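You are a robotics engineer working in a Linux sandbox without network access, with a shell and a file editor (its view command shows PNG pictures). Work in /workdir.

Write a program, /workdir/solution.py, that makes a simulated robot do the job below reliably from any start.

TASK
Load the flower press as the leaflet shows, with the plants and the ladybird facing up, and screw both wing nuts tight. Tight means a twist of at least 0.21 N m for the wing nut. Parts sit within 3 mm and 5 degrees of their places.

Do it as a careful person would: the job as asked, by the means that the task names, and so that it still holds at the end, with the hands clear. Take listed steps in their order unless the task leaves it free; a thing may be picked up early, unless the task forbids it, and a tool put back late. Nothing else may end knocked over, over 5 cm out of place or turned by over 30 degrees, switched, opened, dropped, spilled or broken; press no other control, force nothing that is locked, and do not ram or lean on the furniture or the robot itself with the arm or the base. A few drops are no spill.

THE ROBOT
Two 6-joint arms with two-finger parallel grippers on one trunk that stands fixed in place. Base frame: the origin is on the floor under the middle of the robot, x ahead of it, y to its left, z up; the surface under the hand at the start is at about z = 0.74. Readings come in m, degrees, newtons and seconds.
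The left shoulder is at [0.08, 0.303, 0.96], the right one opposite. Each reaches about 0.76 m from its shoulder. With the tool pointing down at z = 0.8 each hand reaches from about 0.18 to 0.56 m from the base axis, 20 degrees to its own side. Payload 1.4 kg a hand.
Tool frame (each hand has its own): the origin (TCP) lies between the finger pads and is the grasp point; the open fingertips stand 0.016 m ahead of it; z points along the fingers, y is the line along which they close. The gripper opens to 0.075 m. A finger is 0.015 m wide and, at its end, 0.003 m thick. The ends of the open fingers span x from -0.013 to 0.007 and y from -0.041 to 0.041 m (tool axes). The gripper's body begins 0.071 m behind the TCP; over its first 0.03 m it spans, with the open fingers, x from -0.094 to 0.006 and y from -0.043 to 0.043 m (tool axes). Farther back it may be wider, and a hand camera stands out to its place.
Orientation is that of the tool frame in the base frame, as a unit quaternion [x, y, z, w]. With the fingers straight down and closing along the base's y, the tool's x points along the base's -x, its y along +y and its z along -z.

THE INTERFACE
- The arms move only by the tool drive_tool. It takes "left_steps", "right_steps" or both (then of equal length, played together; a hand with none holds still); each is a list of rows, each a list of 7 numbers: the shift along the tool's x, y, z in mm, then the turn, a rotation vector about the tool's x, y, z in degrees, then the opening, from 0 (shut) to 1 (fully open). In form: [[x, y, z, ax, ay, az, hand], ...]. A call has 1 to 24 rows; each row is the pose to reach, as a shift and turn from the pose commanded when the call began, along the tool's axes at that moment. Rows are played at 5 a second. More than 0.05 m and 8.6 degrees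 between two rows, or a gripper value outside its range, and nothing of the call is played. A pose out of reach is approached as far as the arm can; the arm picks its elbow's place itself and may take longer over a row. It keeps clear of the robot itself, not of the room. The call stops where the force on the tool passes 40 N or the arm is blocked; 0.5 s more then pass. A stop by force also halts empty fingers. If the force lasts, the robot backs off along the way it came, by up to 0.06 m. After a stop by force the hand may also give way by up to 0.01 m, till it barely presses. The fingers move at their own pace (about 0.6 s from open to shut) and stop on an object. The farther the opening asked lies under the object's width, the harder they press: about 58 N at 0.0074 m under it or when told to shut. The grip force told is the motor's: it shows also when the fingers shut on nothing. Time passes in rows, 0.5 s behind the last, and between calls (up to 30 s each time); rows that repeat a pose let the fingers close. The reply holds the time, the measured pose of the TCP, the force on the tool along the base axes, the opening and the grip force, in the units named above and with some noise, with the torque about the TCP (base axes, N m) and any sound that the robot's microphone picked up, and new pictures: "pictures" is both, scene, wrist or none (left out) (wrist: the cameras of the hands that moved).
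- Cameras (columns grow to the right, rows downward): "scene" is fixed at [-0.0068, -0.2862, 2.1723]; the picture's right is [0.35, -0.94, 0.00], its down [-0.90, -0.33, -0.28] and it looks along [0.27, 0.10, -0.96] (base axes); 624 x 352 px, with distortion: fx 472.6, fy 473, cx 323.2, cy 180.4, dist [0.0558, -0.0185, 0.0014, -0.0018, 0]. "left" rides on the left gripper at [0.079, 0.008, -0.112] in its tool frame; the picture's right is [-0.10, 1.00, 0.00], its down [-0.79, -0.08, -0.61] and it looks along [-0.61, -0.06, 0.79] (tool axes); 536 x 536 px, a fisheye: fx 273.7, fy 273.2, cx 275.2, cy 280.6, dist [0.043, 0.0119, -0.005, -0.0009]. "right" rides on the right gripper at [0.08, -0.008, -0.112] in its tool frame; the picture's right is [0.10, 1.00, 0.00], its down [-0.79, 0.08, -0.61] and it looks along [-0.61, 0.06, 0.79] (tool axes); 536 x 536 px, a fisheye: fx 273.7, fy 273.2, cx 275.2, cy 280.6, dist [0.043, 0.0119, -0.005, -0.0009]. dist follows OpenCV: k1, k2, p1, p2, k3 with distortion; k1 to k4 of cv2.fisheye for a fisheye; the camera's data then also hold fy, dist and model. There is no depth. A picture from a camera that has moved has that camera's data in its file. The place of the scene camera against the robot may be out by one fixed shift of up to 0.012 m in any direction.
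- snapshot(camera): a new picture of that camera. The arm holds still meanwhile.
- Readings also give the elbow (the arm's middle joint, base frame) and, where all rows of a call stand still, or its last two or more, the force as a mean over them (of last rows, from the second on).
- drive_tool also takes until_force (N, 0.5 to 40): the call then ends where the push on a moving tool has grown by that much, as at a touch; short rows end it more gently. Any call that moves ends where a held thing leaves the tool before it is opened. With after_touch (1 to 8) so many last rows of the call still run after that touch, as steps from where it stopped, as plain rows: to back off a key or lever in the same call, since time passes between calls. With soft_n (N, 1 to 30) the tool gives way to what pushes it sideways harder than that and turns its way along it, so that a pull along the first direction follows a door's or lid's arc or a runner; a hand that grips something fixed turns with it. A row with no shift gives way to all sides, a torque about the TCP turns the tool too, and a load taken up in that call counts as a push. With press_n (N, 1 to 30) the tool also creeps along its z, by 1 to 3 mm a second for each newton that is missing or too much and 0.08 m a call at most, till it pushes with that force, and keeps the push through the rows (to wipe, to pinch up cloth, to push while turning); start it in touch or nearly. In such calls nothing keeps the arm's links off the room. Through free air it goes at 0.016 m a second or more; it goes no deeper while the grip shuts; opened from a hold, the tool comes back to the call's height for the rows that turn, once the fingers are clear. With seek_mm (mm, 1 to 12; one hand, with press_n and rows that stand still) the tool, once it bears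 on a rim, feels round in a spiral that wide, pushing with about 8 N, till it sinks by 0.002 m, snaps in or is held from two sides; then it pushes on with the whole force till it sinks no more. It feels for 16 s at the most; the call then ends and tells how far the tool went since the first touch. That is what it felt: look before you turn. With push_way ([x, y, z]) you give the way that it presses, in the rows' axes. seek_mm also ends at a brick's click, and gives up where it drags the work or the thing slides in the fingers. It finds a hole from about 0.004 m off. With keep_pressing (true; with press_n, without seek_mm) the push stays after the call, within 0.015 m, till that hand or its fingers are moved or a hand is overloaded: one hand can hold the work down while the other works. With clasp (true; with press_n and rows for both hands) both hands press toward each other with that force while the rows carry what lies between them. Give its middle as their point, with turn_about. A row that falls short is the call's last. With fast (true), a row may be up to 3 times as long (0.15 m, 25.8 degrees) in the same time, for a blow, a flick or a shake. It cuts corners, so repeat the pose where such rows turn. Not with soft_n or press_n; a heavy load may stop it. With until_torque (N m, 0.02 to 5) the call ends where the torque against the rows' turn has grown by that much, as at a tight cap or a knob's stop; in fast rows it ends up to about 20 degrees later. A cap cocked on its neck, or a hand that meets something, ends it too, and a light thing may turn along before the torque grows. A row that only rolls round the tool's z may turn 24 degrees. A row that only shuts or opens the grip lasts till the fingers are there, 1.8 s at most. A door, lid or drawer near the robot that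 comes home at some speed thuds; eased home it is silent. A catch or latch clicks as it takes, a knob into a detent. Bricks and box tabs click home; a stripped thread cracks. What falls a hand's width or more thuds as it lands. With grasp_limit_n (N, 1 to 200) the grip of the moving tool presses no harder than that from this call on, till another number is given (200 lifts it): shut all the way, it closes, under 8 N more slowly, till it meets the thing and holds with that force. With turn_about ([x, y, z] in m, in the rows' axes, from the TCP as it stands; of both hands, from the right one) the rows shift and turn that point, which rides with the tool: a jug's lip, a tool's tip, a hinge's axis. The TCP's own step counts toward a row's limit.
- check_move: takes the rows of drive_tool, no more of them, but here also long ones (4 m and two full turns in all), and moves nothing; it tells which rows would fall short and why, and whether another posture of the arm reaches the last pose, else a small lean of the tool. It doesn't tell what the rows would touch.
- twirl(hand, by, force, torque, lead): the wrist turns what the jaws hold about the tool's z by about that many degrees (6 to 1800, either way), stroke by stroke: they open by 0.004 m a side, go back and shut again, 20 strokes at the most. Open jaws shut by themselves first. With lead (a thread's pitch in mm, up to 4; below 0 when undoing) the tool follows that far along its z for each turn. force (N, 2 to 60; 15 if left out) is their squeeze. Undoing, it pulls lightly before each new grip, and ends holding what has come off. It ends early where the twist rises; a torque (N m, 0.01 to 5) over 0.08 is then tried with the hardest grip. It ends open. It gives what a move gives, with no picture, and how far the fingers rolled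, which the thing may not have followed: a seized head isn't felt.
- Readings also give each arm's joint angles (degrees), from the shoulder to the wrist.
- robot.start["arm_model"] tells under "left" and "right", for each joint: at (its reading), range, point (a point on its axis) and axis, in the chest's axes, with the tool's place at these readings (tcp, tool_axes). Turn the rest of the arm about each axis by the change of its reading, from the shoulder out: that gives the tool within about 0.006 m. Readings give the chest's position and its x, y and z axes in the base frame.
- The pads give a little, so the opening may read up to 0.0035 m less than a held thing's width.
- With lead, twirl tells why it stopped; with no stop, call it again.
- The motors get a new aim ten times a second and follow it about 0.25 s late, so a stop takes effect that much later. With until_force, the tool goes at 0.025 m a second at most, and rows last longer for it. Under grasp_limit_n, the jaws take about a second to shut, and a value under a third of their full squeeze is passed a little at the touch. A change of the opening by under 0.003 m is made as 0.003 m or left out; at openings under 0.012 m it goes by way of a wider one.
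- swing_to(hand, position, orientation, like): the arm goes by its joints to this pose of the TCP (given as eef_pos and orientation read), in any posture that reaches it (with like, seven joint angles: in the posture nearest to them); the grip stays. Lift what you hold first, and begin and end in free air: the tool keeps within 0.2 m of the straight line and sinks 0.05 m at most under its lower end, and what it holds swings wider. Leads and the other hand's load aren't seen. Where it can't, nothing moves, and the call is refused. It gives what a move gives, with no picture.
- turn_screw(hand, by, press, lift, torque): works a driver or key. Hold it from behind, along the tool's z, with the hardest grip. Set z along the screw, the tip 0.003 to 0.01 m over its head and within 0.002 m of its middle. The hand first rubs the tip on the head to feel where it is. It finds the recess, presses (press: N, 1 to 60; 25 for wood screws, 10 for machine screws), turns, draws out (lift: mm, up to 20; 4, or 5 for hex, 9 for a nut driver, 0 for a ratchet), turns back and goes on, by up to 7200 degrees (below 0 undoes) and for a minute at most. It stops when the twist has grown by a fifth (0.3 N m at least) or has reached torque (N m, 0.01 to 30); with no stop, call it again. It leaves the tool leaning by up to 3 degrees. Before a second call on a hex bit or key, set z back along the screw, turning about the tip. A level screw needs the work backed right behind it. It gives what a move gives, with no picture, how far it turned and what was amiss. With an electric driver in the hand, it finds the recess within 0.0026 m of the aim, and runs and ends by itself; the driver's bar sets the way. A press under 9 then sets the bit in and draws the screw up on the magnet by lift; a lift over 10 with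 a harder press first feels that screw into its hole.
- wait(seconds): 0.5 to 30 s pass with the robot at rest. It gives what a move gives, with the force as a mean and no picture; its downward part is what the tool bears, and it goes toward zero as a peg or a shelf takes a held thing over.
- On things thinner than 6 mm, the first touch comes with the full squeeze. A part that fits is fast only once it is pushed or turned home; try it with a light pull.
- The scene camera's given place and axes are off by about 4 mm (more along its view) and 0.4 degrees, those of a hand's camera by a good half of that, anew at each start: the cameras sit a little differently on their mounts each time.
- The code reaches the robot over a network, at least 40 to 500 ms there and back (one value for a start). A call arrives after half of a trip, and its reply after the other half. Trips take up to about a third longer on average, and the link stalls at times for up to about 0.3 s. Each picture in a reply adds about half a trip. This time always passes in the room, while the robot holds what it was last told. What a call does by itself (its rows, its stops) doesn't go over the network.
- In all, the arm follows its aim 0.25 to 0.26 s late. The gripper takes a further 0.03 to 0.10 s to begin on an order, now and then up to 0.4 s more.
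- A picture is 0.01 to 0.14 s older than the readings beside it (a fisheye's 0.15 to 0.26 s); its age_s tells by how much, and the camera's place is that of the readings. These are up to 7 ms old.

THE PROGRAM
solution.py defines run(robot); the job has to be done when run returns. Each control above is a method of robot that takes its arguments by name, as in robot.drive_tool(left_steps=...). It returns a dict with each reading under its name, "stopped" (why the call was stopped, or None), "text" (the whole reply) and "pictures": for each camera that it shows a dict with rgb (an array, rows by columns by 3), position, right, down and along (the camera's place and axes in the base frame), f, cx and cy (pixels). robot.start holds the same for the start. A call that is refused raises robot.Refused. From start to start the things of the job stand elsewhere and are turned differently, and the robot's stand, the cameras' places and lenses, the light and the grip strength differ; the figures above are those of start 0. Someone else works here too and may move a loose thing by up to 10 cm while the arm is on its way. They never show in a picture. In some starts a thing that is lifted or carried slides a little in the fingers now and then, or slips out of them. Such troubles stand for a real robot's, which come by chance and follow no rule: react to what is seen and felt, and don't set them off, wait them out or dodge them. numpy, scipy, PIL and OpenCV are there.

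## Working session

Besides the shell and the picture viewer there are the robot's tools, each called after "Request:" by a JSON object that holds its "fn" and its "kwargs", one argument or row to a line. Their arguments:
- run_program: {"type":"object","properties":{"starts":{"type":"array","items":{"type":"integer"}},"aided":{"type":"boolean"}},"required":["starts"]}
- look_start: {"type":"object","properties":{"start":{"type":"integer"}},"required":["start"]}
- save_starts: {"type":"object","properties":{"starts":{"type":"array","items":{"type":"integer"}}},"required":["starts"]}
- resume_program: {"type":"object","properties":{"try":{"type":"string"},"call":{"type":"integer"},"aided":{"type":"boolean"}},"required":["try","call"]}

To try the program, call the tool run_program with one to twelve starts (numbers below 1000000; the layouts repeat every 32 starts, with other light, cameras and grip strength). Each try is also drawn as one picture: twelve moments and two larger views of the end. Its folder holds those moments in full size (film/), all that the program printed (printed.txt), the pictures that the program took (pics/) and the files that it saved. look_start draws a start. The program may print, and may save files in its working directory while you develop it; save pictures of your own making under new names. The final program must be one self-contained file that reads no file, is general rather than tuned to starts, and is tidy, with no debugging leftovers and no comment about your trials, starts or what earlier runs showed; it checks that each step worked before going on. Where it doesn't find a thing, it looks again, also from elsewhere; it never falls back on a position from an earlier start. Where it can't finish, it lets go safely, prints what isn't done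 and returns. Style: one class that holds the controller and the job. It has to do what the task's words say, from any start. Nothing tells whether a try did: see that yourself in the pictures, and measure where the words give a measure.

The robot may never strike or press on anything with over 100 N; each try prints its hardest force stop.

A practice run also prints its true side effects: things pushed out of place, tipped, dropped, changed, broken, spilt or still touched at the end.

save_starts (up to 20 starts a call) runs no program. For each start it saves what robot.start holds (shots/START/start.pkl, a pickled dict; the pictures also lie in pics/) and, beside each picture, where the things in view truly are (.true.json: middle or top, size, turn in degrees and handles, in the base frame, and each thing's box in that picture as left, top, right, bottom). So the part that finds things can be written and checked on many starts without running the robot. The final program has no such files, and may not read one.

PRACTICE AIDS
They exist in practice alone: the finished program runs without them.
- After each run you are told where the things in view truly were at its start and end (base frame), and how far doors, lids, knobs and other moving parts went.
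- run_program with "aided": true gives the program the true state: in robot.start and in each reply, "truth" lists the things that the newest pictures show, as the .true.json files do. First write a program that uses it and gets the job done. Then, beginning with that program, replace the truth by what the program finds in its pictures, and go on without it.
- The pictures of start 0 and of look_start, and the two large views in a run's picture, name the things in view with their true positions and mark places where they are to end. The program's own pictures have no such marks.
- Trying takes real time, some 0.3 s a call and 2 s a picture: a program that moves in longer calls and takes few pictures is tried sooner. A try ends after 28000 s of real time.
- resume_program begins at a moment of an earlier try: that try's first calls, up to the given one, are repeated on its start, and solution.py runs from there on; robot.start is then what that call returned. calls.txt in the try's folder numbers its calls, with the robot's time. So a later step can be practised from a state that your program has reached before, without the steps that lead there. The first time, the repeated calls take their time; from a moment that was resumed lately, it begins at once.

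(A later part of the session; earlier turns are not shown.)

```bash
cd /workdir && cat dev/lg.sh; wc -l runs/038_start87/log.txt; tail -n 90 runs/038_start87/log.txt | cut -c1-260
```

```text
#!/bin/bash
# lg.sh RUN [from] [to]: condensed log
grep -v "^< turn_nut.*True\|resume_command\|^   twist\|^< fasten\|^< load_sheet\|^< height_over" /workdir/runs/$1/log.txt | awk '/^> run_down/{r=1} /^< run_down/{r=0} !(r&&/^PIC/&&!/:F/)' | sed 's/^PIC //' | cut -c1-${W:-150} | sed -n "${2:-1},${3:-400}p"
525 runs/038_start87/log.txt
   twist 0.11 Fz 29 h -169.6
< tighten 633 0.08082859807541573
PIC 65 c 635 t1104 base:T(0.93,3) nut:T(0.92,77) B 508 -274 -56 n-b -1.0 0.5 -4.3 tilt 0 miss -1.3 -0.7 -0.3 TRUE dxy [ 0.03 -0.37] foot -5 top 13 yaw 102.0 tilt 0 b124.0
> tighten 636 nut
   twist 0.09 Fz 28 h -172.2
   twist 0.09 Fz 28 h -175.3
   twist 0.07 Fz 28 h -178.2
   twist 0.08 Fz 28 h 178.6
   twist 0.08 Fz 28 h 175.8
   twist 0.11 Fz 29 h 172.8
   twist 0.09 Fz 27 h 169.9
< tighten 645 0.033239744163337505
PIC 66 c 647 t1122 base:T(0.97,0) nut:T(0.98,85) B 508 -275 -56 n-b -1.0 0.4 -4.7 tilt 1 miss 0.7 1.6 0.0 TRUE dxy [ 0.03  0.63] foot -6 top 13 yaw 81.0 tilt 0 b124.0
> tighten 648 nut
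   twist 0.08 Fz 29 h 168.6
   twist 0.08 Fz 28 h 165.7
   twist 0.08 Fz 26 h 162.7
   twist 0.07 Fz 30 h 159.8
   twist 0.07 Fz 27 h 156.9
   twist 0.09 Fz 28 h 153.7
   twist 0.06 Fz 28 h 150.8
< tighten 657 0.022120438015993428
PIC 67 c 659 t1139 base:T(0.99,1) nut:T(0.98,88) B 509 -275 -57 n-b -1.2 0.2 -5.0 tilt 1 miss -0.7 0.6 1.1 TRUE dxy [ 0.04 -0.03] foot -6 top 12 yaw 60.0 tilt 0 b123.0
> tighten 660 nut
   twist 0.04 Fz 28 h 148.7
   twist 0.08 Fz 29 h 145.7
   twist 0.03 Fz 27 h 142.3
   twist 0.01 Fz 26 h 139.3
   twist 0.08 Fz 31 h 136.3
   twist 0.09 Fz 28 h 133.3
   twist 0.04 Fz 27 h 130.2
< tighten 669 0.027217373154972933
PIC 68 c 671 t1156 base:T(0.94,1) nut:T(0.94,82) B 510 -275 -58 n-b -1.0 0.2 -5.5 tilt 1 miss -0.4 0.0 0.9 TRUE dxy [ 0.04  0.97] foot -6 top 12 yaw 39.0 tilt 0 b123.0
> tighten 672 nut
   twist 0.06 Fz 27 h 125.9
   twist 0.03 Fz 27 h 123.1
   twist 0.02 Fz 27 h 119.8
   twist 0.02 Fz 29 h 116.7
   twist 0.02 Fz 28 h 113.6
   twist 0.03 Fz 29 h 110.5
   twist 0.02 Fz 27 h 107.4
< tighten 681 0.0
PIC 69 c 683 t1177 base:T(0.96,1) nut:T(1.00,71) B 509 -274 -58 n-b -0.8 -0.7 -5.4 tilt 1 miss -0.5 0.2 -0.3 TRUE dxy [ 0.04  0.97] foot -6 top 12 yaw 18.0 tilt 0 b123.0
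> tighten 684 nut
   twist 0.17 Fz 28 h -75.0
   twist 0.12 Fz 26 h -78.0
   twist 0.11 Fz 31 h -81.3
   twist 0.12 Fz 28 h -83.8
   twist 0.15 Fz 27 h -87.2
   twist 0.08 Fz 30 h -90.2
   twist 0.14 Fz 26 h -92.8
   twist 0.14 Fz 31 h -96.2
   twist 0.12 Fz 29 h -99.0
   twist 0.14 Fz 28 h -102.1
   twist 0.14 Fz 31 h -105.2
   twist 0.16 Fz 28 h -107.9
   twist 0.13 Fz 27 h -110.9
   twist 0.16 Fz 30 h -114.4
   twist 0.15 Fz 30 h -117.2
   twist 0.14 Fz 28 h -120.1
   twist 0.17 Fz 28 h -123.1
   twist 0.16 Fz 29 h -126.3
   twist 0.10 Fz 30 h -129.1
< tighten 705 0.10453597956688493
PIC 70 c 707 t1210 base:T(0.97,1) nut:T(0.96,75) B 509 -274 -58 n-b 0.6 -0.4 -5.2 tilt 0 miss -3.9 0.1 -0.5 TRUE dxy [ 0.03  0.33] foot -6 top 12 yaw -39.0 tilt 0 b122.0
> tighten 709 nut
   twist 0.11 Fz 29 h -132.0
   twist 0.09 Fz 27 h -134.8
   twist 0.10 Fz 28 h -138.0
   twist 0.11 Fz 28 h -141.3
   twist 0.11 Fz 29 h -144.1
   twist 0.11 Fz 29 h -147.0
   twist 0.11 Fz 30 h -150.0
< tighten 718 0.058893359217609985
PIC 71 c 720 t1229 base:T(0.98,1) nut:T(0.85,79) B 508 -274 -58 n-b -0.4 -0.4 -5.1 tilt 1 miss 3.9 0.6 -0.4 TRUE dxy [ 0.03  0.33] foot -6 top 12 yaw -60.0 tilt 0 b122.0
> tighten 722 nut
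   twist 0.11 Fz 28 h -151.9
   twist 0.12 Fz 28 h -154.8
   twist 0.08 Fz 28 h -157.7
   twist 0.13 Fz 28 h -160.8
   twist 0.08 Fz 27 h -163.6
   twist 0.11 Fz 29 h -166.5
   twist 0.10 Fz 28 h -169.4
< tighten 731 0.05446608485251788
> put_away 731
< put_away 733 None
    nut (342.6 -519.9 746.7 | h19.5 tilt 88.7 roll 2.0) True 0
    base (508.0 -273.8 740.0 | h-58.40 rx0.00 ry-0.00)
   off [ 0.17 -0.17  0.20 -6.48 -0.61  1.58] sag [ 0.00  0.18  0.03  0.69 -0.32  0.00] play [-0.13  0.00 -0.01  0.00 -0.10 -0.02] 
   mount [-0.16 -0.25 -0.05 -1.56  2.73 -0.68] +- [ 0.07  0.17  0.22  0.62  0.62  0.67] shift [-26.80 -10.18   2.74] yield 9.2 lag [-0.26 -1.42 -0.81 -0.75 -0.68 -0.69] [ 0.29  1.13  0.74  0.53  0.60  0.71]
```

```bash
cd /workdir && grep -n "start_nut\|run_down" runs/038_start87/log.txt; awk '/^> run_down/{r=1} r' runs/038_start87/log.txt | grep -v "^   twist" | cut -c1-200 | head -80
```

```text
77:> start_nut 184 nut -1
86:< start_nut 204 True
87:> run_down 204 nut
> run_down 204 nut
PIC 37 c 206 t458 base:F(0.24,-1) nut:T(1.00,72) B 498 -265 -31 n-b -1.9 2.3 -2.2 tilt 1 miss 3.6 -1.9 0.9 TRUE dxy [ 0.08 -0.08] foot -3 top 15 yaw 16.0 tilt 0 b135.0
< turn_nut 212 True
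PIC 38 c 214 t480 base:F(0.26,-1) nut:T(1.00,71) B 498 -265 -31 n-b -1.6 2.9 -2.1 tilt 1 miss -2.8 2.9 -0.7 TRUE dxy [-0.92 -0.08] foot -3 top 15 yaw -163.0 tilt 0 b135.0
> return_to_nut 214 nut
PIC 39 c 218 t490 base:F(0.38,-1) nut:T(0.95,75) B 498 -265 -31 TRUE dxy [-0.92 -0.08] foot -3 top 15 yaw -163.0 tilt 0 b135.0
PIC 40 c 220 t494 base:F(0.41,-1) nut:T(0.96,73) B 498 -265 -31 TRUE dxy [-0.92 -0.08] foot -3 top 15 yaw -163.0 tilt 0 b135.0
PIC 41 c 222 t501 base:T(0.96,1) nut:T(0.87,66) B 489 -277 -46 TRUE dxy [-0.92 -0.08] foot -3 top 15 yaw -163.0 tilt 0 b135.0
PIC 42 c 224 t506 base:T(0.98,6) nut:T(1.00,77) B 489 -276 -46 n-b -1.2 0.0 -2.0 tilt 0 miss 2.6 1.3 30.6 TRUE dxy [-0.92 -0.08] foot -3 top 15 yaw -163.0 tilt 0 b135.0
PIC 43 c 227 t511 base:T(0.98,3) nut:T(1.00,74) B 489 -276 -46 n-b -1.5 0.4 -2.9 tilt 1 miss 1.0 -0.7 -0.8 TRUE dxy [-0.92 -0.08] foot -3 top 15 yaw -163.0 tilt 0 b135.0
< return_to_nut 227 True
> tighten 228 nut
< tighten 249 0.11086510818195655
PIC 44 c 251 t544 base:T(0.97,1) nut:T(1.00,76) B 487 -276 -46 n-b -0.7 -0.3 -3.1 tilt 1 miss 1.1 -1.8 0.5 TRUE dxy [ 0.08 -0.08] foot -3 top 15 yaw 140.0 tilt 0 b135.0
> tighten 253 nut
< tighten 274 0.06513729630095932
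PIC 45 c 276 t579 base:T(0.98,2) nut:T(0.93,78) B 488 -277 -46 n-b -0.8 -0.5 -2.2 tilt 1 miss -1.6 0.2 -0.8 TRUE dxy [ 0.24  0.08] foot -4 top 15 yaw 84.0 tilt 0 b134.0
> tighten 277 nut
< tighten 286 0.01914416503171009
PIC 46 c 288 t596 base:T(0.94,1) nut:T(0.99,84) B 489 -277 -47 n-b -0.6 -0.3 -2.6 tilt 1 miss -1.7 0.2 0.7 TRUE dxy [-0.62  0.27] foot -4 top 14 yaw 63.0 tilt 0 b133.0
> tighten 289 nut
< tighten 298 0.0
PIC 47 c 300 t614 base:T(0.90,1) nut:T(0.96,74) B 490 -278 -48 n-b -1.7 0.1 -2.0 tilt 1 miss -5.7 -0.9 -3.6 TRUE dxy [-0.62  0.27] foot -4 top 14 yaw 43.0 tilt 0 b133.0
> tighten 303 nut
< tighten 312 0.0
PIC 48 c 314 t637 base:T(0.95,2) nut:T(1.00,72) B 489 -277 -48 n-b -0.3 -1.1 -3.2 tilt 1 miss -0.3 0.7 1.6 TRUE dxy [ 0.38  0.27] foot -4 top 14 yaw 22.0 tilt 0 b133.0
> tighten 315 nut
< tighten 336 0.10830328954175894
PIC 49 c 338 t670 base:T(0.98,2) nut:T(1.00,76) B 491 -276 -48 n-b -0.7 -1.2 -3.0 tilt 1 miss -2.4 -0.2 -0.4 TRUE dxy [ 0.38  0.27] foot -4 top 14 yaw -34.0 tilt 0 b133.0
> tighten 340 nut
< tighten 361 0.07663381010767095
PIC 50 c 363 t704 base:T(0.97,2) nut:T(0.89,76) B 492 -277 -49 n-b -1.8 -0.2 -2.6 tilt 1 miss -1.2 0.5 0.2 TRUE dxy [ 0.50  0.47] foot -4 top 14 yaw -91.0 tilt 0 b132.0
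> tighten 364 nut
< tighten 373 0.052155129218827236
PIC 51 c 375 t722 base:T(0.99,0) nut:T(0.99,84) B 493 -277 -49 n-b -1.7 0.3 -2.9 tilt 1 miss -2.1 -0.4 -1.6 TRUE dxy [-0.50  0.47] foot -4 top 14 yaw -111.0 tilt 0 b132.0
> tighten 377 nut
< tighten 386 0.013919055735474826
PIC 52 c 388 t740 base:T(0.89,1) nut:T(0.97,83) B 494 -277 -49 n-b -1.2 0.2 -3.6 tilt 1 miss -3.9 -0.8 -0.4 TRUE dxy [ 0.61 -0.32] foot -4 top 14 yaw -132.0 tilt 0 b131.0
> tighten 390 nut
< tighten 399 0.0
PIC 53 c 401 t762 base:T(0.98,2) nut:T(1.00,76) B 493 -277 -49 n-b 0.5 0.6 -3.4 tilt 1 miss 2.3 0.7 -1.0 TRUE dxy [-0.39 -0.32] foot -4 top 14 yaw -153.0 tilt 0 b131.0
> tighten 405 nut
< tighten 426 0.10011582528387811
PIC 54 c 428 t800 base:T(0.98,3) nut:T(1.00,78) B 495 -276 -50 n-b -0.2 -0.5 -3.2 tilt 0 miss -2.1 -1.8 -0.8 TRUE dxy [ 0.61  0.68] foot -4 top 14 yaw 151.0 tilt 0 b131.0
> tighten 430 nut
< tighten 451 0.10020048909881962
PIC 55 c 453 t834 base:T(1.00,2) nut:T(0.89,77) B 496 -276 -50 n-b -1.2 0.2 -2.8 tilt 1 miss -3.4 -0.5 -0.4 TRUE dxy [ 0.71 -0.09] foot -4 top 14 yaw 94.0 tilt 0 b130.0
> tighten 455 nut
< tighten 464 0.04011970269330067
PIC 56 c 466 t853 base:T(0.97,2) nut:T(0.99,83) B 498 -277 -51 n-b -0.4 0.3 -3.5 tilt 1 miss -2.2 0.6 1.3 TRUE dxy [ 0.71 -0.09] foot -5 top 13 yaw 74.0 tilt 0 b130.0
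> tighten 468 nut
< tighten 477 0.011059301811221244
PIC 57 c 479 t872 base:T(0.97,2) nut:T(1.00,84) B 499 -278 -51 n-b -0.2 0.6 -3.6 tilt 0 miss -2.9 0.2 -0.2 TRUE dxy [-0.21  0.15] foot -5 top 13 yaw 53.0 tilt 0 b129.0
> tighten 482 nut
< tighten 491 0.027143918608786184
PIC 58 c 493 t895 base:T(0.97,1) nut:T(1.00,75) B 498 -277 -52 n-b -0.2 -1.1 -3.6 tilt 0 miss -2.3 -0.2 0.1 TRUE dxy [-0.14 -0.58] foot -5 top 13 yaw 32.0 tilt 0 b128.0
> tighten 495 nut
< tighten 516 0.10986452050859538
PIC 59 c 518 t930 base:T(0.98,2) nut:T(0.99,77) B 500 -276 -53 n-b -0.6 -1.1 -3.9 tilt 0 miss -1.6 -1.0 0.1 TRUE dxy [-0.14  0.42] foot -5 top 13 yaw -25.0 tilt 0 b128.0
> tighten 519 nut
< tighten 540 0.10044879354196262
PIC 60 c 542 t963 base:T(0.98,3) nut:T(0.92,78) B 502 -276 -53 n-b -1.2 -0.3 -3.7 tilt 0 miss -2.5 -0.0 -0.2 TRUE dxy [-0.08 -0.31] foot -5 top 13 yaw -81.0 tilt 0 b127.0
> tighten 544 nut
< tighten 553 0.03710822339694312
PIC 61 c 555 t982 base:T(0.98,1) nut:T(0.95,79) B 503 -276 -54 n-b -1.1 0.4 -4.2 tilt 1 miss -3.4 -1.4 -0.3 TRUE dxy [-0.08  0.69] foot -5 top 13 yaw -102.0 tilt 0 b127.0
> tighten 557 nut
< tighten 566 0.02258121419336024
PIC 62 c 568 t1000 base:T(0.93,0) nut:T(0.98,87) B 503 -276 -54 n-b -1.0 0.2 -4.7 tilt 1 miss -0.4 0.8 0.4 TRUE dxy [-0.08  0.69] foot -5 top 13 yaw -123.0 tilt 0 b127.0
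> tighten 569 nut
< tighten 578 0.0
PIC 63 c 580 t1018 base:T(0.97,2) nut:T(0.94,84) B 506 -276 -54 n-b -0.5 0.1 -5.4 tilt 0 miss -0.9 -0.0 1.8 TRUE dxy [-0.03 -1.01] foot -5 top 13 yaw -144.0 tilt 0 b126.0
> tighten 586 nut
< tighten 607 0.10265298058653477
PIC 64 c 609 t1068 base:T(0.98,2) nut:T(0.97,73) B 506 -274 -55 n-b 0.3 -0.4 -4.3 tilt 1 miss -1.8 -2.3 -0.0 TRUE dxy [ 0.00  0.30] foot -5 top 13 yaw 159.0 tilt 0 b125.0
> tighten 612 nut
< tighten 633 0.08082859807541573
PIC 65 c 635 t1104 base:T(0.93,3) nut:T(0.92,77) B 508 -274 -56 n-b -1.0 0.5 -4.3 tilt 0 miss -1.3 -0.7 -0.3 TRUE dxy [ 0.03 -0.37] foot -5 top 13 yaw 102.0 tilt 0 b124.0
> tighten 636 nut
< tighten 645 0.033239744163337505
PIC 66 c 647 t1122 base:T(0.97,0) nut:T(0.98,85) B 508 -275 -56 n-b -1.0 0.4 -4.7 tilt 1 miss 0.7 1.6 0.0 TRUE dxy [ 0.03  0.63] foot -6 top 13 yaw 81.0 tilt 0 b124.0
```

```bash
cd /workdir && awk '/^> run_down/{r=1} r' runs/038_start127/log.txt | grep -v "^   twist" | cut -c1-180 | head -120
```

```text
> run_down 590 nut
PIC 90 c 592 t1404 base:T(0.98,7) nut:T(1.00,76) B 577 -313 178 n-b -0.0 -0.3 -1.4 tilt 1 miss 1.7 0.7 -0.1 TRUE dxy [-0.01  0.19] foot -2 top 16 yaw 8.0 tilt 0 b-179.0
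< turn_nut 596 True
PIC 91 c 598 t1422 base:T(0.98,1) nut:T(1.00,79) B 577 -313 178 n-b 0.3 -0.0 -2.2 tilt 1 miss -2.3 1.3 0.9 TRUE dxy [-0.01  0.19] foot -3 top 15 yaw -173.0 tilt 0 b-179.0
< turn_nut 603 True
PIC 92 c 605 t1442 base:T(0.98,1) nut:T(1.00,75) B 576 -313 178 n-b 0.2 -0.5 -2.3 tilt 1 miss -0.4 1.1 -0.3 TRUE dxy [-0.01  0.19] foot -3 top 15 yaw 8.0 tilt 0 b-179.0
< turn_nut 609 True
PIC 93 c 611 t1461 base:T(0.98,1) nut:T(1.00,76) B 574 -313 178 n-b 0.4 -0.1 -3.1 tilt 1 miss 0.2 -1.2 -0.2 TRUE dxy [-0.01 -0.81] foot -4 top 14 yaw -170.0 tilt 0 b-179.0
< turn_nut 615 True
PIC 94 c 617 t1484 base:T(0.98,0) nut:T(0.99,77) B 574 -314 178 n-b 0.4 -0.5 -3.3 tilt 1 miss -0.6 1.1 -0.2 TRUE dxy [-0.01  0.19] foot -4 top 14 yaw 8.0 tilt 0 b-179.0
< turn_nut 621 True
PIC 95 c 623 t1504 base:T(0.97,1) nut:T(1.00,76) B 573 -314 178 n-b 0.0 -0.7 -3.9 tilt 1 miss 1.3 -0.6 0.4 TRUE dxy [-0.01 -0.81] foot -5 top 13 yaw -172.0 tilt 0 b-179.0
< turn_nut 627 True
PIC 96 c 629 t1525 base:T(0.98,0) nut:T(0.99,78) B 573 -314 178 n-b 0.3 -0.5 -4.4 tilt 1 miss -1.4 0.2 -0.3 TRUE dxy [-0.01 -0.81] foot -5 top 13 yaw 9.0 tilt 0 b-179.0
< turn_nut 633 True
PIC 97 c 635 t1547 base:T(0.99,1) nut:T(1.00,75) B 571 -314 178 n-b 0.4 -0.4 -5.1 tilt 1 miss 0.9 0.4 0.4 TRUE dxy [-0.04  0.37] foot -6 top 12 yaw -172.0 tilt 0 b-178.0
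< turn_nut 639 True
PIC 98 c 641 t1565 base:T(0.98,1) nut:T(0.99,75) B 570 -314 179 n-b 0.1 -0.9 -5.5 tilt 1 miss -0.6 -2.0 -0.7 TRUE dxy [-0.04 -0.63] foot -6 top 12 yaw 8.0 tilt 0 b-178.0
  call 645 t 1579.8 tool (498.1 -305.7 795.4 | h-64.99 rx-0.38 ry-14.33) w 0.0317 F [0.9, -0.8, 4.3] -0.1 stopped in row 23 (right hand): the torque grew by the amount asked; t 
< turn_nut 646 False
PIC 99 c 648 t1585 base:T(0.98,4) nut:T(0.93,86) B 572 -313 179 n-b -0.8 -0.7 -6.3 tilt 1 miss -3.3 0.3 -2.1 TRUE dxy [-0.04 -0.63] foot -7 top 11 yaw -151.0 tilt 0 b-178.0
> tighten 652 nut
< tighten 661 0.03589214830932026
PIC 100 c 663 t1612 base:T(0.98,1) nut:T(1.00,76) B 571 -311 179 n-b -0.0 -1.4 -6.3 tilt 1 miss -3.0 -3.4 -2.7 TRUE dxy [-0.04 -0.63] foot -7 top 11 yaw -168.0 tilt 0 b-178.0
  call 669 t 1625.6 tool (494.8 -315.7 794.7 | h30.60 rx-2.10 ry-15.11) w 0.0317 F [-2.0, 0.8, 3.4] -0.15 stopped in row 11 (right hand): the torque grew by the amount asked; t 
< turn_nut 670 False
PIC 101 c 672 t1631 base:T(0.99,4) nut:T(0.99,73) B 571 -310 179 n-b -2.6 -1.5 -5.2 tilt 2 miss 0.4 3.2 -2.1 TRUE dxy [-0.04  0.37] foot -7 top 11 yaw 124.0 tilt 0 b-178.0
> tighten 676 nut
< tighten 685 0.033475319053774946
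PIC 102 c 687 t1655 base:T(0.95,2) nut:T(0.94,75) B 570 -310 178 n-b -2.2 -0.8 -6.4 tilt 1 miss 0.7 -0.9 -2.0 TRUE dxy [-0.04  0.37] foot -7 top 11 yaw 105.0 tilt 0 b-178.0
  call 693 t 1668.4 tool (495.7 -301.5 795.7 | h-60.69 rx0.12 ry-14.93) w 0.0317 F [-0.7, 0.4, 3.8] -0.1 stopped in row 11 (right hand): the torque grew by the amount asked; t 
< turn_nut 694 False
PIC 103 c 696 t1673 base:T(0.94,2) nut:T(1.00,87) B 570 -309 179 n-b -1.4 0.3 -6.5 tilt 1 miss -2.3 -0.5 -1.7 TRUE dxy [-0.04  0.37] foot -7 top 11 yaw 31.0 tilt 0 b-178.0
> tighten 700 nut
< tighten 716 0.1938421285406035
PIC 104 c 718 t1710 base:T(0.94,7) nut:T(1.00,79) B 574 -307 179 n-b -1.3 -0.6 -6.6 tilt 1 miss -4.6 2.4 -2.5 TRUE dxy [-0.04  0.37] foot -7 top 11 yaw -7.0 tilt 0 b-178.0
> tighten 722 nut
< tighten 731 0.0
PIC 105 c 733 t1734 base:T(0.99,1) nut:T(0.98,80) B 574 -307 179 n-b -0.7 -1.2 -5.9 tilt 1 miss -0.9 1.5 -2.5
> tighten 737 nut
< tighten 746 0.0
PIC 106 c 748 t1759 base:T(0.90,1) nut:T(0.97,77) B 573 -307 180 n-b -1.4 0.7 -6.7 tilt 1 miss 0.0 1.0 -1.9
> tighten 750 nut
< tighten 771 0.06576070932220358
PIC 107 c 773 t1797 base:T(0.96,3) nut:T(0.95,77) B 571 -307 178 n-b -1.4 -0.8 -6.7 tilt 1 miss 2.2 0.6 -1.1
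> tighten 777 nut
< tighten 786 0.010698681811991559
PIC 108 c 788 t1822 base:T(1.00,0) nut:T(0.94,84) B 571 -306 178 n-b -1.3 0.1 -6.6 tilt 1 miss -1.5 -1.2 -1.5
> tighten 792 nut
< tighten 801 0.05101443520923159
PIC 109 c 803 t1847 base:T(1.00,2) nut:T(1.00,87) B 572 -305 176 n-b -0.4 0.3 -6.6 tilt 1 miss -2.5 -1.4 -1.4
> tighten 806 nut
< tighten 815 0.0457014301623614
PIC 110 c 817 t1872 base:T(0.97,1) nut:T(1.00,77) B 571 -304 177 n-b -1.2 -0.6 -7.0 tilt 1 miss 3.5 3.8 0.8
> tighten 821 nut
< tighten 830 0.0
PIC 111 c 832 t1896 base:T(0.98,0) nut:T(0.98,79) B 571 -304 179 n-b -0.7 -0.1 -7.2 tilt 1 miss -2.8 2.4 -1.5
> tighten 836 nut
< tighten 845 0.0
PIC 112 c 847 t1921 base:T(0.97,0) nut:T(0.98,79) B 571 -304 179 n-b -1.2 0.1 -7.5 tilt 1 miss 1.5 -0.6 -1.5
> tighten 850 nut
< tighten 859 0.0014787404824559286
PIC 113 c 861 t1943 base:F(0.67,-1) nut:T(0.95,76) B 571 -304 179 n-b -0.7 -0.7 -7.0 tilt 1 miss -0.8 2.1 -1.6
> tighten 864 nut
< tighten 873 0.0
PIC 114 c 875 t1966 base:T(0.99,0) nut:T(0.97,75) B 571 -304 178 n-b -1.1 -0.0 -7.0 tilt 1 miss -0.3 -1.2 -1.4
> tighten 876 nut
< tighten 885 0.03849752134671623
PIC 115 c 887 t1985 base:T(0.95,0) nut:T(0.89,74) B 571 -304 178 n-b -1.2 -1.4 -6.5 tilt 1 miss 0.2 0.5 -1.6
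> tighten 888 nut
< tighten 897 0.0
PIC 116 c 899 t2004 base:T(0.93,1) nut:T(0.97,76) B 571 -305 177 n-b -0.9 -0.8 -6.5 tilt 0 miss -0.3 0.3 -1.6
> tighten 900 nut
< tighten 909 0.03462602444654851
PIC 117 c 911 t2024 base:T(1.00,1) nut:T(1.00,84) B 571 -305 178 n-b -1.2 0.1 -6.9 tilt 1 miss -0.5 -0.1 -1.0
> tighten 912 nut
< tighten 921 0.01937965890796746
PIC 118 c 923 t2044 base:T(0.99,1) nut:T(0.93,85) B 570 -305 177 n-b -1.0 0.2 -6.8 tilt 1 miss 1.7 0.1 -1.3
> tighten 925 nut
< tighten 934 0.03192277318420987
PIC 119 c 936 t2068 base:T(0.97,3) nut:T(0.99,76) B 567 -304 178 n-b 0.2 -1.6 -7.4 tilt 1 miss 2.3 -0.0 0.4
> tighten 939 nut
< tighten 948 0.015512963626628976
> put_away 948
< put_away 950 None
> resume_command 950
< resume_command 951 None
    nut (431.6 -165.7 746.7 | h159.3 tilt 90.1 roll -16.9) True 0
    base (566.8 -303.9 740.0 | h177.59 rx0.00 ry-0.00)
   off [-3.16  0.08  1.40  4.07 -0.31 -3.80] sag [ 0.00  0.17  0.16  0.12  0.62  0.00] play [-0.18 -0.04 -0.04 -0.03 -0.08 -0.06] 
   mount [ 0.14 -0.15 -0.06 -1.45  2.92  2.06] +- [ 0.07  0.17  0.21  0.59  0.44  0.46] shift [ 31.27   3.88   4.82] yield 12.4 lag [-0.32 -1.74 -1.04 -0.60 -0.66  0.65] [ 0.48  1.
```

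```bash
cd /workdir && awk '/^PIC 99 /{r=1} /^PIC 109 /{r=0} r' runs/038_start127/log.txt | cut -c1-180; sed -n '695,735p' runs/038_start127/calls.txt | cut -c1-220; cat runs/038_start127/printed.txt | tail -5; ls runs/038_start127
```

```text
PIC 99 c 648 t1585 base:T(0.98,4) nut:T(0.93,86) B 572 -313 179 n-b -0.8 -0.7 -6.3 tilt 1 miss -3.3 0.3 -2.1 TRUE dxy [-0.04 -0.63] foot -7 top 11 yaw -151.0 tilt 0 b-178.0
> tighten 652 nut
   twist 0.11 Fz 26 h 116.7
   twist 0.11 Fz 27 h 113.2
   twist 0.12 Fz 28 h 110.4
   twist 0.13 Fz 28 h 107.3
   twist 0.13 Fz 29 h 104.4
   twist 0.15 Fz 28 h 101.2
   twist 0.14 Fz 29 h 98.3
< tighten 661 0.03589214830932026
PIC 100 c 663 t1612 base:T(0.98,1) nut:T(1.00,76) B 571 -311 179 n-b -0.0 -1.4 -6.3 tilt 1 miss -3.0 -3.4 -2.7 TRUE dxy [-0.04 -0.63] foot -7 top 11 yaw -168.0 tilt 0 b-178.0
  call 669 t 1625.6 tool (494.8 -315.7 794.7 | h30.60 rx-2.10 ry-15.11) w 0.0317 F [-2.0, 0.8, 3.4] -0.15 stopped in row 11 (right hand): the torque grew by the amount asked; t 
< turn_nut 670 False
PIC 101 c 672 t1631 base:T(0.99,4) nut:T(0.99,73) B 571 -310 179 n-b -2.6 -1.5 -5.2 tilt 2 miss 0.4 3.2 -2.1 TRUE dxy [-0.04  0.37] foot -7 top 11 yaw 124.0 tilt 0 b-178.0
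> tighten 676 nut
   twist 0.05 Fz 28 h -147.4
   twist 0.08 Fz 27 h -150.4
   twist 0.08 Fz 27 h -153.2
   twist 0.04 Fz 27 h -156.2
   twist 0.14 Fz 29 h -159.1
   twist 0.14 Fz 29 h -161.7
   twist 0.11 Fz 27 h -165.1
< tighten 685 0.033475319053774946
PIC 102 c 687 t1655 base:T(0.95,2) nut:T(0.94,75) B 570 -310 178 n-b -2.2 -0.8 -6.4 tilt 1 miss 0.7 -0.9 -2.0 TRUE dxy [-0.04  0.37] foot -7 top 11 yaw 105.0 tilt 0 b-178.0
  call 693 t 1668.4 tool (495.7 -301.5 795.7 | h-60.69 rx0.12 ry-14.93) w 0.0317 F [-0.7, 0.4, 3.8] -0.1 stopped in row 11 (right hand): the torque grew by the amount asked; t 
< turn_nut 694 False
PIC 103 c 696 t1673 base:T(0.94,2) nut:T(1.00,87) B 570 -309 179 n-b -1.4 0.3 -6.5 tilt 1 miss -2.3 -0.5 -1.7 TRUE dxy [-0.04  0.37] foot -7 top 11 yaw 31.0 tilt 0 b-178.0
> tighten 700 nut
   twist 0.21 Fz 27 h 117.8
   twist 0.19 Fz 26 h 114.7
   twist 0.17 Fz 28 h 111.6
   twist 0.20 Fz 28 h 108.6
   twist 0.17 Fz 28 h 105.4
   twist 0.19 Fz 29 h 102.4
   twist 0.20 Fz 28 h 99.6
   twist 0.15 Fz 29 h 96.6
   twist 0.20 Fz 28 h 93.5
   twist 0.19 Fz 29 h 90.4
   twist 0.18 Fz 29 h 87.4
   twist 0.25 Fz 29 h 84.7
   twist 0.30 Fz 29 h 82.1
   twist 0.30 Fz 29 h 79.2
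< tighten 716 0.1938421285406035
PIC 104 c 718 t1710 base:T(0.94,7) nut:T(1.00,79) B 574 -307 179 n-b -1.3 -0.6 -6.6 tilt 1 miss -4.6 2.4 -2.5 TRUE dxy [-0.04  0.37] foot -7 top 11 yaw -7.0 tilt 0 b-178.0
> tighten 722 nut
   twist 0.06 Fz 26 h -101.8
   twist 0.07 Fz 28 h -104.7
   twist 0.09 Fz 28 h -108.2
   twist 0.07 Fz 30 h -110.9
   twist 0.05 Fz 29 h -114.0
   twist 0.02 Fz 28 h -116.7
   twist 0.07 Fz 28 h -119.4
< tighten 731 0.0
PIC 105 c 733 t1734 base:T(0.99,1) nut:T(0.98,80) B 574 -307 179 n-b -0.7 -1.2 -5.9 tilt 1 miss -0.9 1.5 -2.5
> tighten 737 nut
   twist 0.07 Fz 27 h -120.4
   twist 0.07 Fz 28 h -123.4
   twist 0.03 Fz 28 h -126.5
   twist 0.04 Fz 28 h -129.5
   twist 0.08 Fz 28 h -132.6
   twist 0.04 Fz 28 h -135.6
   twist 0.09 Fz 29 h -138.3
< tighten 746 0.0
PIC 106 c 748 t1759 base:T(0.90,1) nut:T(0.97,77) B 573 -307 180 n-b -1.4 0.7 -6.7 tilt 1 miss 0.0 1.0 -1.9
> tighten 750 nut
   twist 0.10 Fz 27 h -140.6
   twist 0.09 Fz 28 h -143.5
   twist 0.09 Fz 28 h -146.4
   twist 0.09 Fz 28 h -149.3
   twist 0.15 Fz 28 h -152.1
   twist 0.16 Fz 29 h -155.1
   twist 0.18 Fz 29 h -158.3
   twist 0.12 Fz 28 h -161.2
   twist 0.17 Fz 29 h -164.2
   twist 0.13 Fz 30 h -167.1
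   twist 0.14 Fz 28 h -169.8
   twist 0.16 Fz 29 h -173.0
   twist 0.16 Fz 30 h -176.0
   twist 0.17 Fz 29 h -178.6
   twist 0.14 Fz 29 h 178.5
   twist 0.19 Fz 29 h 175.6
   twist 0.17 Fz 28 h 172.3
   twist 0.15 Fz 29 h 169.6
   twist 0.17 Fz 30 h 166.8
< tighten 771 0.06576070932220358
PIC 107 c 773 t1797 base:T(0.96,3) nut:T(0.95,77) B 571 -307 178 n-b -1.4 -0.8 -6.7 tilt 1 miss 2.2 0.6 -1.1
> tighten 777 nut
   twist 0.12 Fz 27 h 163.8
   twist 0.10 Fz 28 h 160.9
   twist 0.10 Fz 27 h 158.0
   twist 0.09 Fz 27 h 155.1
   twist 0.12 Fz 28 h 152.1
   twist 0.11 Fz 28 h 148.9
   twist 0.14 Fz 28 h 145.8
< tighten 786 0.010698681811991559
PIC 108 c 788 t1822 base:T(1.00,0) nut:T(0.94,84) B 571 -306 178 n-b -1.3 0.1 -6.6 tilt 1 miss -1.5 -1.2 -1.5
> tighten 792 nut
   twist 0.14 Fz 27 h 145.8
   twist 0.17 Fz 27 h 142.5
   twist 0.14 Fz 27 h 139.7
   twist 0.12 Fz 28 h 137.2
   twist 0.16 Fz 29 h 133.9
   twist 0.15 Fz 29 h 131.3
   twist 0.13 Fz 28 h 127.9
< tighten 801 0.05101443520923159
695 1671.2 s drive_tool
696 1673.3 s drive_tool
697 1675.4 s drive_tool
698 1677.0 s drive_tool
699 1678.6 s drive_tool
700 1680.5 s drive_tool
701 1682.3 s drive_tool
702 1683.7 s drive_tool
703 1685.2 s drive_tool
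704 1686.6 s drive_tool
705 1688.0 s drive_tool
706 1689.5 s drive_tool
707 1690.8 s drive_tool
708 1692.3 s drive_tool
709 1693.7 s drive_tool
710 1695.2 s drive_tool
711 1696.6 s drive_tool
712 1698.0 s drive_tool
713 1699.5 s drive_tool
714 1700.9 s drive_tool
715 1702.3 s drive_tool
716 1704.4 s drive_tool
717 1705.4 s drive_tool
718 1710.2 s drive_tool
719 1712.3 s drive_tool
720 1714.0 s drive_tool
721 1715.5 s drive_tool
722 1717.8 s drive_tool
723 1719.4 s drive_tool
724 1720.8 s drive_tool
725 1722.3 s drive_tool
726 1723.7 s drive_tool
727 1725.1 s drive_tool
728 1726.5 s drive_tool
729 1727.9 s drive_tool
730 1729.4 s drive_tool
731 1731.2 s drive_tool
732 1732.5 s drive_tool
733 1734.5 s drive_tool
734 1736.6 s drive_tool
735 1738.2 s drive_tool
Not done: a wing nut doesn't get tight. 5 of 5 sheets are loaded and 0 of 2 wing nuts are tight.
5 952 119 2687 s
calls.txt
d
end.pkl
film
film.png
log.txt
pics
printed.txt
solution.py
```

```bash
cd /workdir && cat dev/dbg.py
```

```text
import sys,pickle,os;sys.path.insert(0,'/workdir/dev')
from press import *
import press
np.set_printoptions(precision=2,suppress=True,linewidth=190,floatmode='fixed',sign=' ')
_f=None
def say(*a):
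    global _f
    _f=_f or open('log.txt','w')
    print(*a,file=_f,flush=True)
def show(T): return '(%.1f %.1f %.1f | h%.2f rx%.2f ry%.2f)'%(*(T[:3,3]*1e3),heading(T),np.degrees(np.arcsin(T[2,1])),-np.degrees(np.arcsin(T[2,0])))
def shown(T): return '(%.1f %.1f %.1f | h%.1f tilt %.1f roll %.1f)'%(*(T[:3,3]*1e3),heading(T),tilt(T),np.degrees(np.arcsin(T[2,0])))
def draw(view,rgb,fits,scale=2):
    im=cv2.resize(np.asarray(rgb)[:,:,::-1],None,fx=scale,fy=scale,interpolation=cv2.INTER_CUBIC).copy()
    cs,_=cv2.findContours(cv2.resize(view.hidden,None,fx=scale,fy=scale,interpolation=0),cv2.RETR_LIST,1);cv2.drawContours(im,cs,-1,(255,0,255),1)
    for f in fits:
        for u,g,s in zip(project(view,transform(f.pose,f.edges[:,:3])),f.good,f.seen):
            if s: cv2.circle(im,tuple(np.round((u+.5)*scale-.5).astype(int)),1,(0,255,0) if g else (0,0,255),-1)
    return im
TRACE={'pick_nut','put_nut_down','load_sheet','carry_sheet','sits_on_press','pick_sheet','thread_sheet','start_nut','has_caught','seat_nut','tighten','run_down','return_to_nut','move_press','put_away','turn_nut','resume_command','fasten','read_facing','check_press','survey'}
class Dbg(FlowerPress):
    n=0;calls=0;verbose=False
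    def take_reply(s,r):
        super().take_reply(r);s.calls+=1
        snd=[l for l in r['text'].split('\n') if 'sound' in l or 'heard' in l]
        if s.verbose or r['stopped'] or snd: say('  call',s.calls,'t',r['time'],'tool',show(s.tool()@pose(DOWN)),'w',r['right_width'],'F',r['right_contact_force'],r['right_ft_torque'][2],(r['stopped'] or '')[:70],snd or '')
    def take_view(s):
        pre={k:v for k,v in s.__dict__.items() if k not in('robot','view')}
        os.makedirs('d',exist_ok=True);s.n+=1
        r=dict(s.reply);pic=dict(r['pictures']['right']);pic['rgb']=cv2.imencode('.webp',np.asarray(pic['rgb']),[cv2.IMWRITE_WEBP_QUALITY,101])[1].ravel();r['pictures']={'right':pic};pre['reply']=r
        pickle.dump(pre,open(f'd/{s.n}.pkl','wb'))
        for b in s.slabs+list(s.fitted.values()): b.fit=None
        super().take_view()
    def inhand(s,n):
        T=s.mount()@n.in_camera;q=transform(T,[0,0,WING_GRIP])*1e3;return 'hand %.1f %.1f s%.0f'%(q[0],q[2],swing_of(T))
    def gap_to_bolt(s,nut):
        d=super().gap_to_bolt(nut);say('   GAP',s.n,'%.1f'%(1e3*d),s.inhand(nut),*true_nuts(s.reply));return d
    def pick_sheet(s,sheet,grip):
        say('   pick',sheet.kind,show(s.slab_pose(sheet)),'flat' if sheet.flat else 'ASLANT','along %.0f lean %.0f'%(1e3*grip[0,3],np.degrees(np.arcsin(grip[2,0]))));return super().pick_sheet(sheet,grip)
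    def slide_sheet(s,sheet,push):
        say('   slide',sheet.kind,show(s.slab_pose(sheet)),'flat' if sheet.flat else 'ASLANT','by',1e3*(push.end-push.start)[:2,3],push.opening,push.press);return super().slide_sheet(sheet,push)
    drops=()
    def travel(s,T,*a,**k):
        key=(len(s.stack),len(s.fitted))
        if s.held is not None and key in s.drops and np.linalg.norm((T-s.tool())[:2,3])>.1:
            s.drops.remove(key);q=s.joints;u=s.rng.uniform(.1,1.25);U=s.tool(q+u*(s.joints_for(T)-q));U[2,3]=TABLE+.085
            if s.margin(U)>1:
                super().travel(U);s.set_grip(s.reply['right_width']+.006);s.set_grip(0);say('   DROP',key,'%.2f'%u,show(U));return False
        return super().travel(T,*a,**k)
    def gauge_nut(s,nut):
        a=s.inhand(nut);super().gauge_nut(nut);say('   GAUGE',s.n,a,'->',s.inhand(nut))
    def lower_onto(s,T,*a,**k):
        super().lower_onto(T,*a,**k);say('   low lean %.0f miss %.1f %.1f %.1f'%(np.degrees(np.arcsin(T[2,0])),*1e3*(s.tool()-T)[:3,3]),s.inhand(s.held) if s.held is not None and s.held.kind=='nut' else '')
    def read_twist(s,nut):
        t=super().read_twist(nut);say('   twist %.2f Fz %.0f h %.1f'%(t,s.reply['right_contact_force'][2],heading(s.tool())));return t
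    def study(s,search):
        super().study(search)
        L=s.slabs+[n for n in s.nuts if search and n.seen]+([s.held] if s.held is not None else [])+list(s.fitted.values())
        fits=[b.fit for b in L if getattr(b,'fit',None) is not None]
        fits+=[f.sheet for f in fits if hasattr(f,'sheet')]
        cv2.imwrite(f'd/{s.n}.jpg',draw(s.view,s.reply['pictures']['right']['rgb'],fits),[1,80])
        ex=''
        if s.base is not None:
            B=s.slab_pose(s.base);ex='B %.0f %.0f %.0f'%(*B[:2,3]*1e3,heading(B))
            for n in [s.held]+list(s.fitted.values()):
                if n is not None and n.kind=='nut' and n.seen and hasattr(n,'side'):
                    W=s.camera()@n.fit.pose;d=(W[:3,3]-s.on_bolt(n.side,0)[:3,3])*1e3
                    if np.linalg.norm(W[:3,3]-s.tool()[:3,3])<.06: ex+=' n-b %.1f %.1f %.1f tilt %.0f'%(*d,tilt(W))+(' miss %.1f %.1f %.1f'%tuple(1e3*(s.tool()[:3,3]-s.nut_grip(n.pose,0 if n.pose[:2,1]@s.tool()[:2,0]<0 else 180,SCREW_LEAN)[:3,3])) if n is not s.held else '')
        say('PIC',s.n,'c',s.calls,'t%.0f'%s.reply['time'],' '.join('%s:%s%s'%(b.kind[:4],str(b.seen)[0],'(%.2f,%.0f)'%(b.fit.score,getattr(b.fit,'surprise',100*getattr(b.fit,'match',-.01))) if getattr(b,'fit',None) is not None else '') for b in L if b.seen is not None or b is s.base),ex,*true_nuts(s.reply))
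    def __getattribute__(s,n):
        f=object.__getattribute__(s,n)
        if n in TRACE:
            def g(*a,**k):
                n in('turn_nut','seat_nut','put_nut_down','sits_on_press','has_caught','pick_sheet','thread_sheet') or say('>',n,s.calls,*[shown(x.pose) if n=='pick_nut' and x is a[0] else getattr(x,'kind',x if isinstance(x,(str,int,float)) else '') for x in a]);r=f(*a,**k)
                say('<',n,s.calls,r if not isinstance(r,SimpleNamespace) else {k:(show(v) if isinstance(v,np.ndarray) and v.shape==(4,4) else v) for k,v in r.__dict__.items()});return r
            return g
        return f
    def report(s):
        for b in s.nuts: say('    nut',shown(b.pose),b.sure,b.misses)
        for b in s.slabs: say('   ',b.kind,show(s.slab_pose(b)))
        say('   off',s.state[OFFSET],'sag',s.state[SAG],'play',s.state[PLAY],'\n   mount',s.state[MOUNT]*[57.3,57.3,57.3,1e3,1e3,1e3],'+-',np.sqrt(np.diag(s.covariance))[MOUNT]*[57.3,57.3,57.3,1e3,1e3,1e3],'shift',s.state[SHIFT]*1e3,'yield %.1f'%s.state[YIELD],'lag',s.lag[0],s.lag[1])
def flat(x,y,z,yaw,pitch=0,roll=0): return pose(rot('z',yaw)@rot('y',pitch)@rot('x',roll)@DOWN,(x,y,z))
def unpack(path):
    d=pickle.load(open(path,'rb'));pic=(d['reply'].get('pictures') or {}).get('right')
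    if pic is not None and pic['rgb'].ndim<3: pic['rgb']=cv2.imdecode(pic['rgb'],1)
    return d
def load(run,i,cls=FlowerPress,study=True,search=False):
    p=cls.__new__(cls);p.__dict__.update(unpack(f'/workdir/runs/{run}/d/{i}.pkl'))
    if study: FlowerPress.study(p,search)
    return p
def plan(p,T,z,size,pitch):
    xs,ys=(np.arange(-s/2,s/2,pitch) for s in size)
    P=transform(T,np.dstack([*np.meshgrid(xs,-ys),np.full((len(ys),len(xs)),z)]))
    return sample(np.ascontiguousarray(p.reply['pictures']['right']['rgb'][:,:,::-1]),project(p.view,transform(inverse(p.view.camera),P)),cv2.INTER_CUBIC)
def restore(robot,path):
    p=Dbg(robot) if 'right' in (robot.start.get('pictures') or {}) else Dbg.__new__(Dbg)
    p.__dict__.update(unpack(path));p.robot=robot
    return p
def dump(p,name='end.pkl'):
    pickle.dump({k:v for k,v in p.__dict__.items() if k not in('robot','view')},open(name,'wb'))
def left_to(robot,point,bearing,dist=.09,z=.805,up=1):
    zz=np.array([np.cos(np.radians(bearing)),np.sin(np.radians(bearing)),0.]);zz=zz*np.cos(.2)+[0,0,-np.sin(.2)]
    y=np.array([0,0,up*1.]);y-=zz*(y@zz);y/=np.linalg.norm(y);x=np.cross(y,zz)
    q=Rotation.from_matrix(np.array([x,y,zz]).T).as_quat();P=np.array([*point[:2],z])-dist*zz*[1,1,0]
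    r=robot.swing_to(hand='left',position=[*map(float,P+[0,0,.06])],orientation=[*map(float,q)])
    return robot.swing_to(hand='left',position=[*map(float,P)],orientation=[*map(float,q)])
_k=[0]
def side(robot,point,tag=''):
    pic=robot.snapshot(camera='left')['pictures']['left'];_k[0]+=1
    C=pose(np.array([pic['right'],pic['down'],pic['along']]).T,pic['position'])
    v=SimpleNamespace(focal=np.array([pic['f'],pic['fy']]),centre=np.array([pic['cx'],pic['cy']]),dist=np.array(pic['dist']))
    d=np.array(point)-C[:3,3];d[2]=0;d/=np.linalg.norm(d);r=np.cross(d,[0,0,1])
    a,b=np.meshgrid(np.arange(-180,180)*2e-4,np.arange(180,-180,-1)*2e-4)
    P=np.array(point)+a[...,None]*r+b[...,None]*[0,0,1]
    im=sample(np.ascontiguousarray(pic['rgb'][:,:,::-1]),project(v,transform(inverse(C),P)),cv2.INTER_CUBIC)
    cv2.putText(im,'%d %s'%(_k[0],tag),(4,16),0,.5,(0,255,255),1);cv2.imwrite('side%02d.png'%_k[0],im);cv2.imwrite('sidefull.png',pic['rgb'][:,:,::-1])
def true_nuts(reply,base=[None]):
    L=reply.get('truth') or []
    for t in L:
        if t['name']=='flower press base': base[0]=t
    out=[]
    if base[0] is None: return out
    b=base[0];B=pose(rot('z',b['yaw']),(*b['centre'][:2],TABLE))
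    for t in L:
        if t['name']=='wing nut':
            c=np.array(t['centre']);bolts=transform(B,[(-HOLE_X,0,BOLT_TOP),(HOLE_X,0,BOLT_TOP)]);k=np.linalg.norm(bolts-c,axis=1).argmin()
            if np.linalg.norm(bolts[k]-c)<.06 and t['foot_top_z'][0]>.7775: out.append('TRUE dxy %s foot %.0f top %.0f yaw %s tilt %s b%s'%((c-bolts[k])[:2]*1e3,1e3*(t['foot_top_z'][0]-.785),1e3*(t['foot_top_z'][1]-.785),t['yaw'],t.get('tilt'),b["yaw"]))
    return out
def loads(p):
    q=p.joints;c=backward(p.command);r=p.reply;T=forward(q)
    def fn(x):
        U=forward(x);return np.r_[U[:3,3],Rotation.from_matrix(U[:3,:3]@T[:3,:3].T).as_rotvec()]
    J=jacobian(fn,q,1e-4)[1]*57.2958
    F=r.get('right_mean force') or r['right_contact_force']
    return '     d %s tau %s F %s M %s'%(c-q if c is not None else None,-J.T@np.r_[F,r['right_ft_torque']],np.array(F),np.array(r['right_ft_torque']))
def resumed(robot,run,i,search=True):
    p=restore(robot,f'/workdir/runs/{run}/d/{i}.pkl');p.robot=robot;p.n-=1
    for k,v in dict(facing=0,fitted={},leaflet_foot=np.inf,adrift=False,stroke_miss=np.zeros(3)).items(): p.__dict__.setdefault(k,v)
    p.study(search);return p

def whole(robot,sheets=(),nuts=()):
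    import traceback,time,json
    p=Dbg(robot);t0=time.time();layout=-1
    P=np.array([t['centre'][:2] for t in robot.start.get('truth') or [] if t['name'] in('flower press base','daisy blotter','fern blotter','ladybird board')])
    if len(P): layout=int(np.argmin([np.linalg.norm(P[:,None]-np.array(L),axis=2).min(1).sum() for L in json.load(open('/workdir/dev/layouts.json'))]))
    say('cwd',os.getcwd(),'layout',layout);p.rng=np.random.default_rng(int(np.asarray(robot.start['pictures']['right']['rgb']).sum()))
    if layout in sheets:
        p.drops=[(k,0) for k in range(5)];Dbg.read_facing=lambda s:(_ for _ in ()).throw(RuntimeError('sheets only'))
    if layout in nuts: p.drops=[(5,0),(5,0),(5,1),(5,1)]
    try: p.run()
    except Exception:
        say(traceback.format_exc());print(traceback.format_exc()[-400:])
    p.report();dump(p);print(len(p.stack),p.calls,p.n,'%.0f s'%(time.time()-t0))
```

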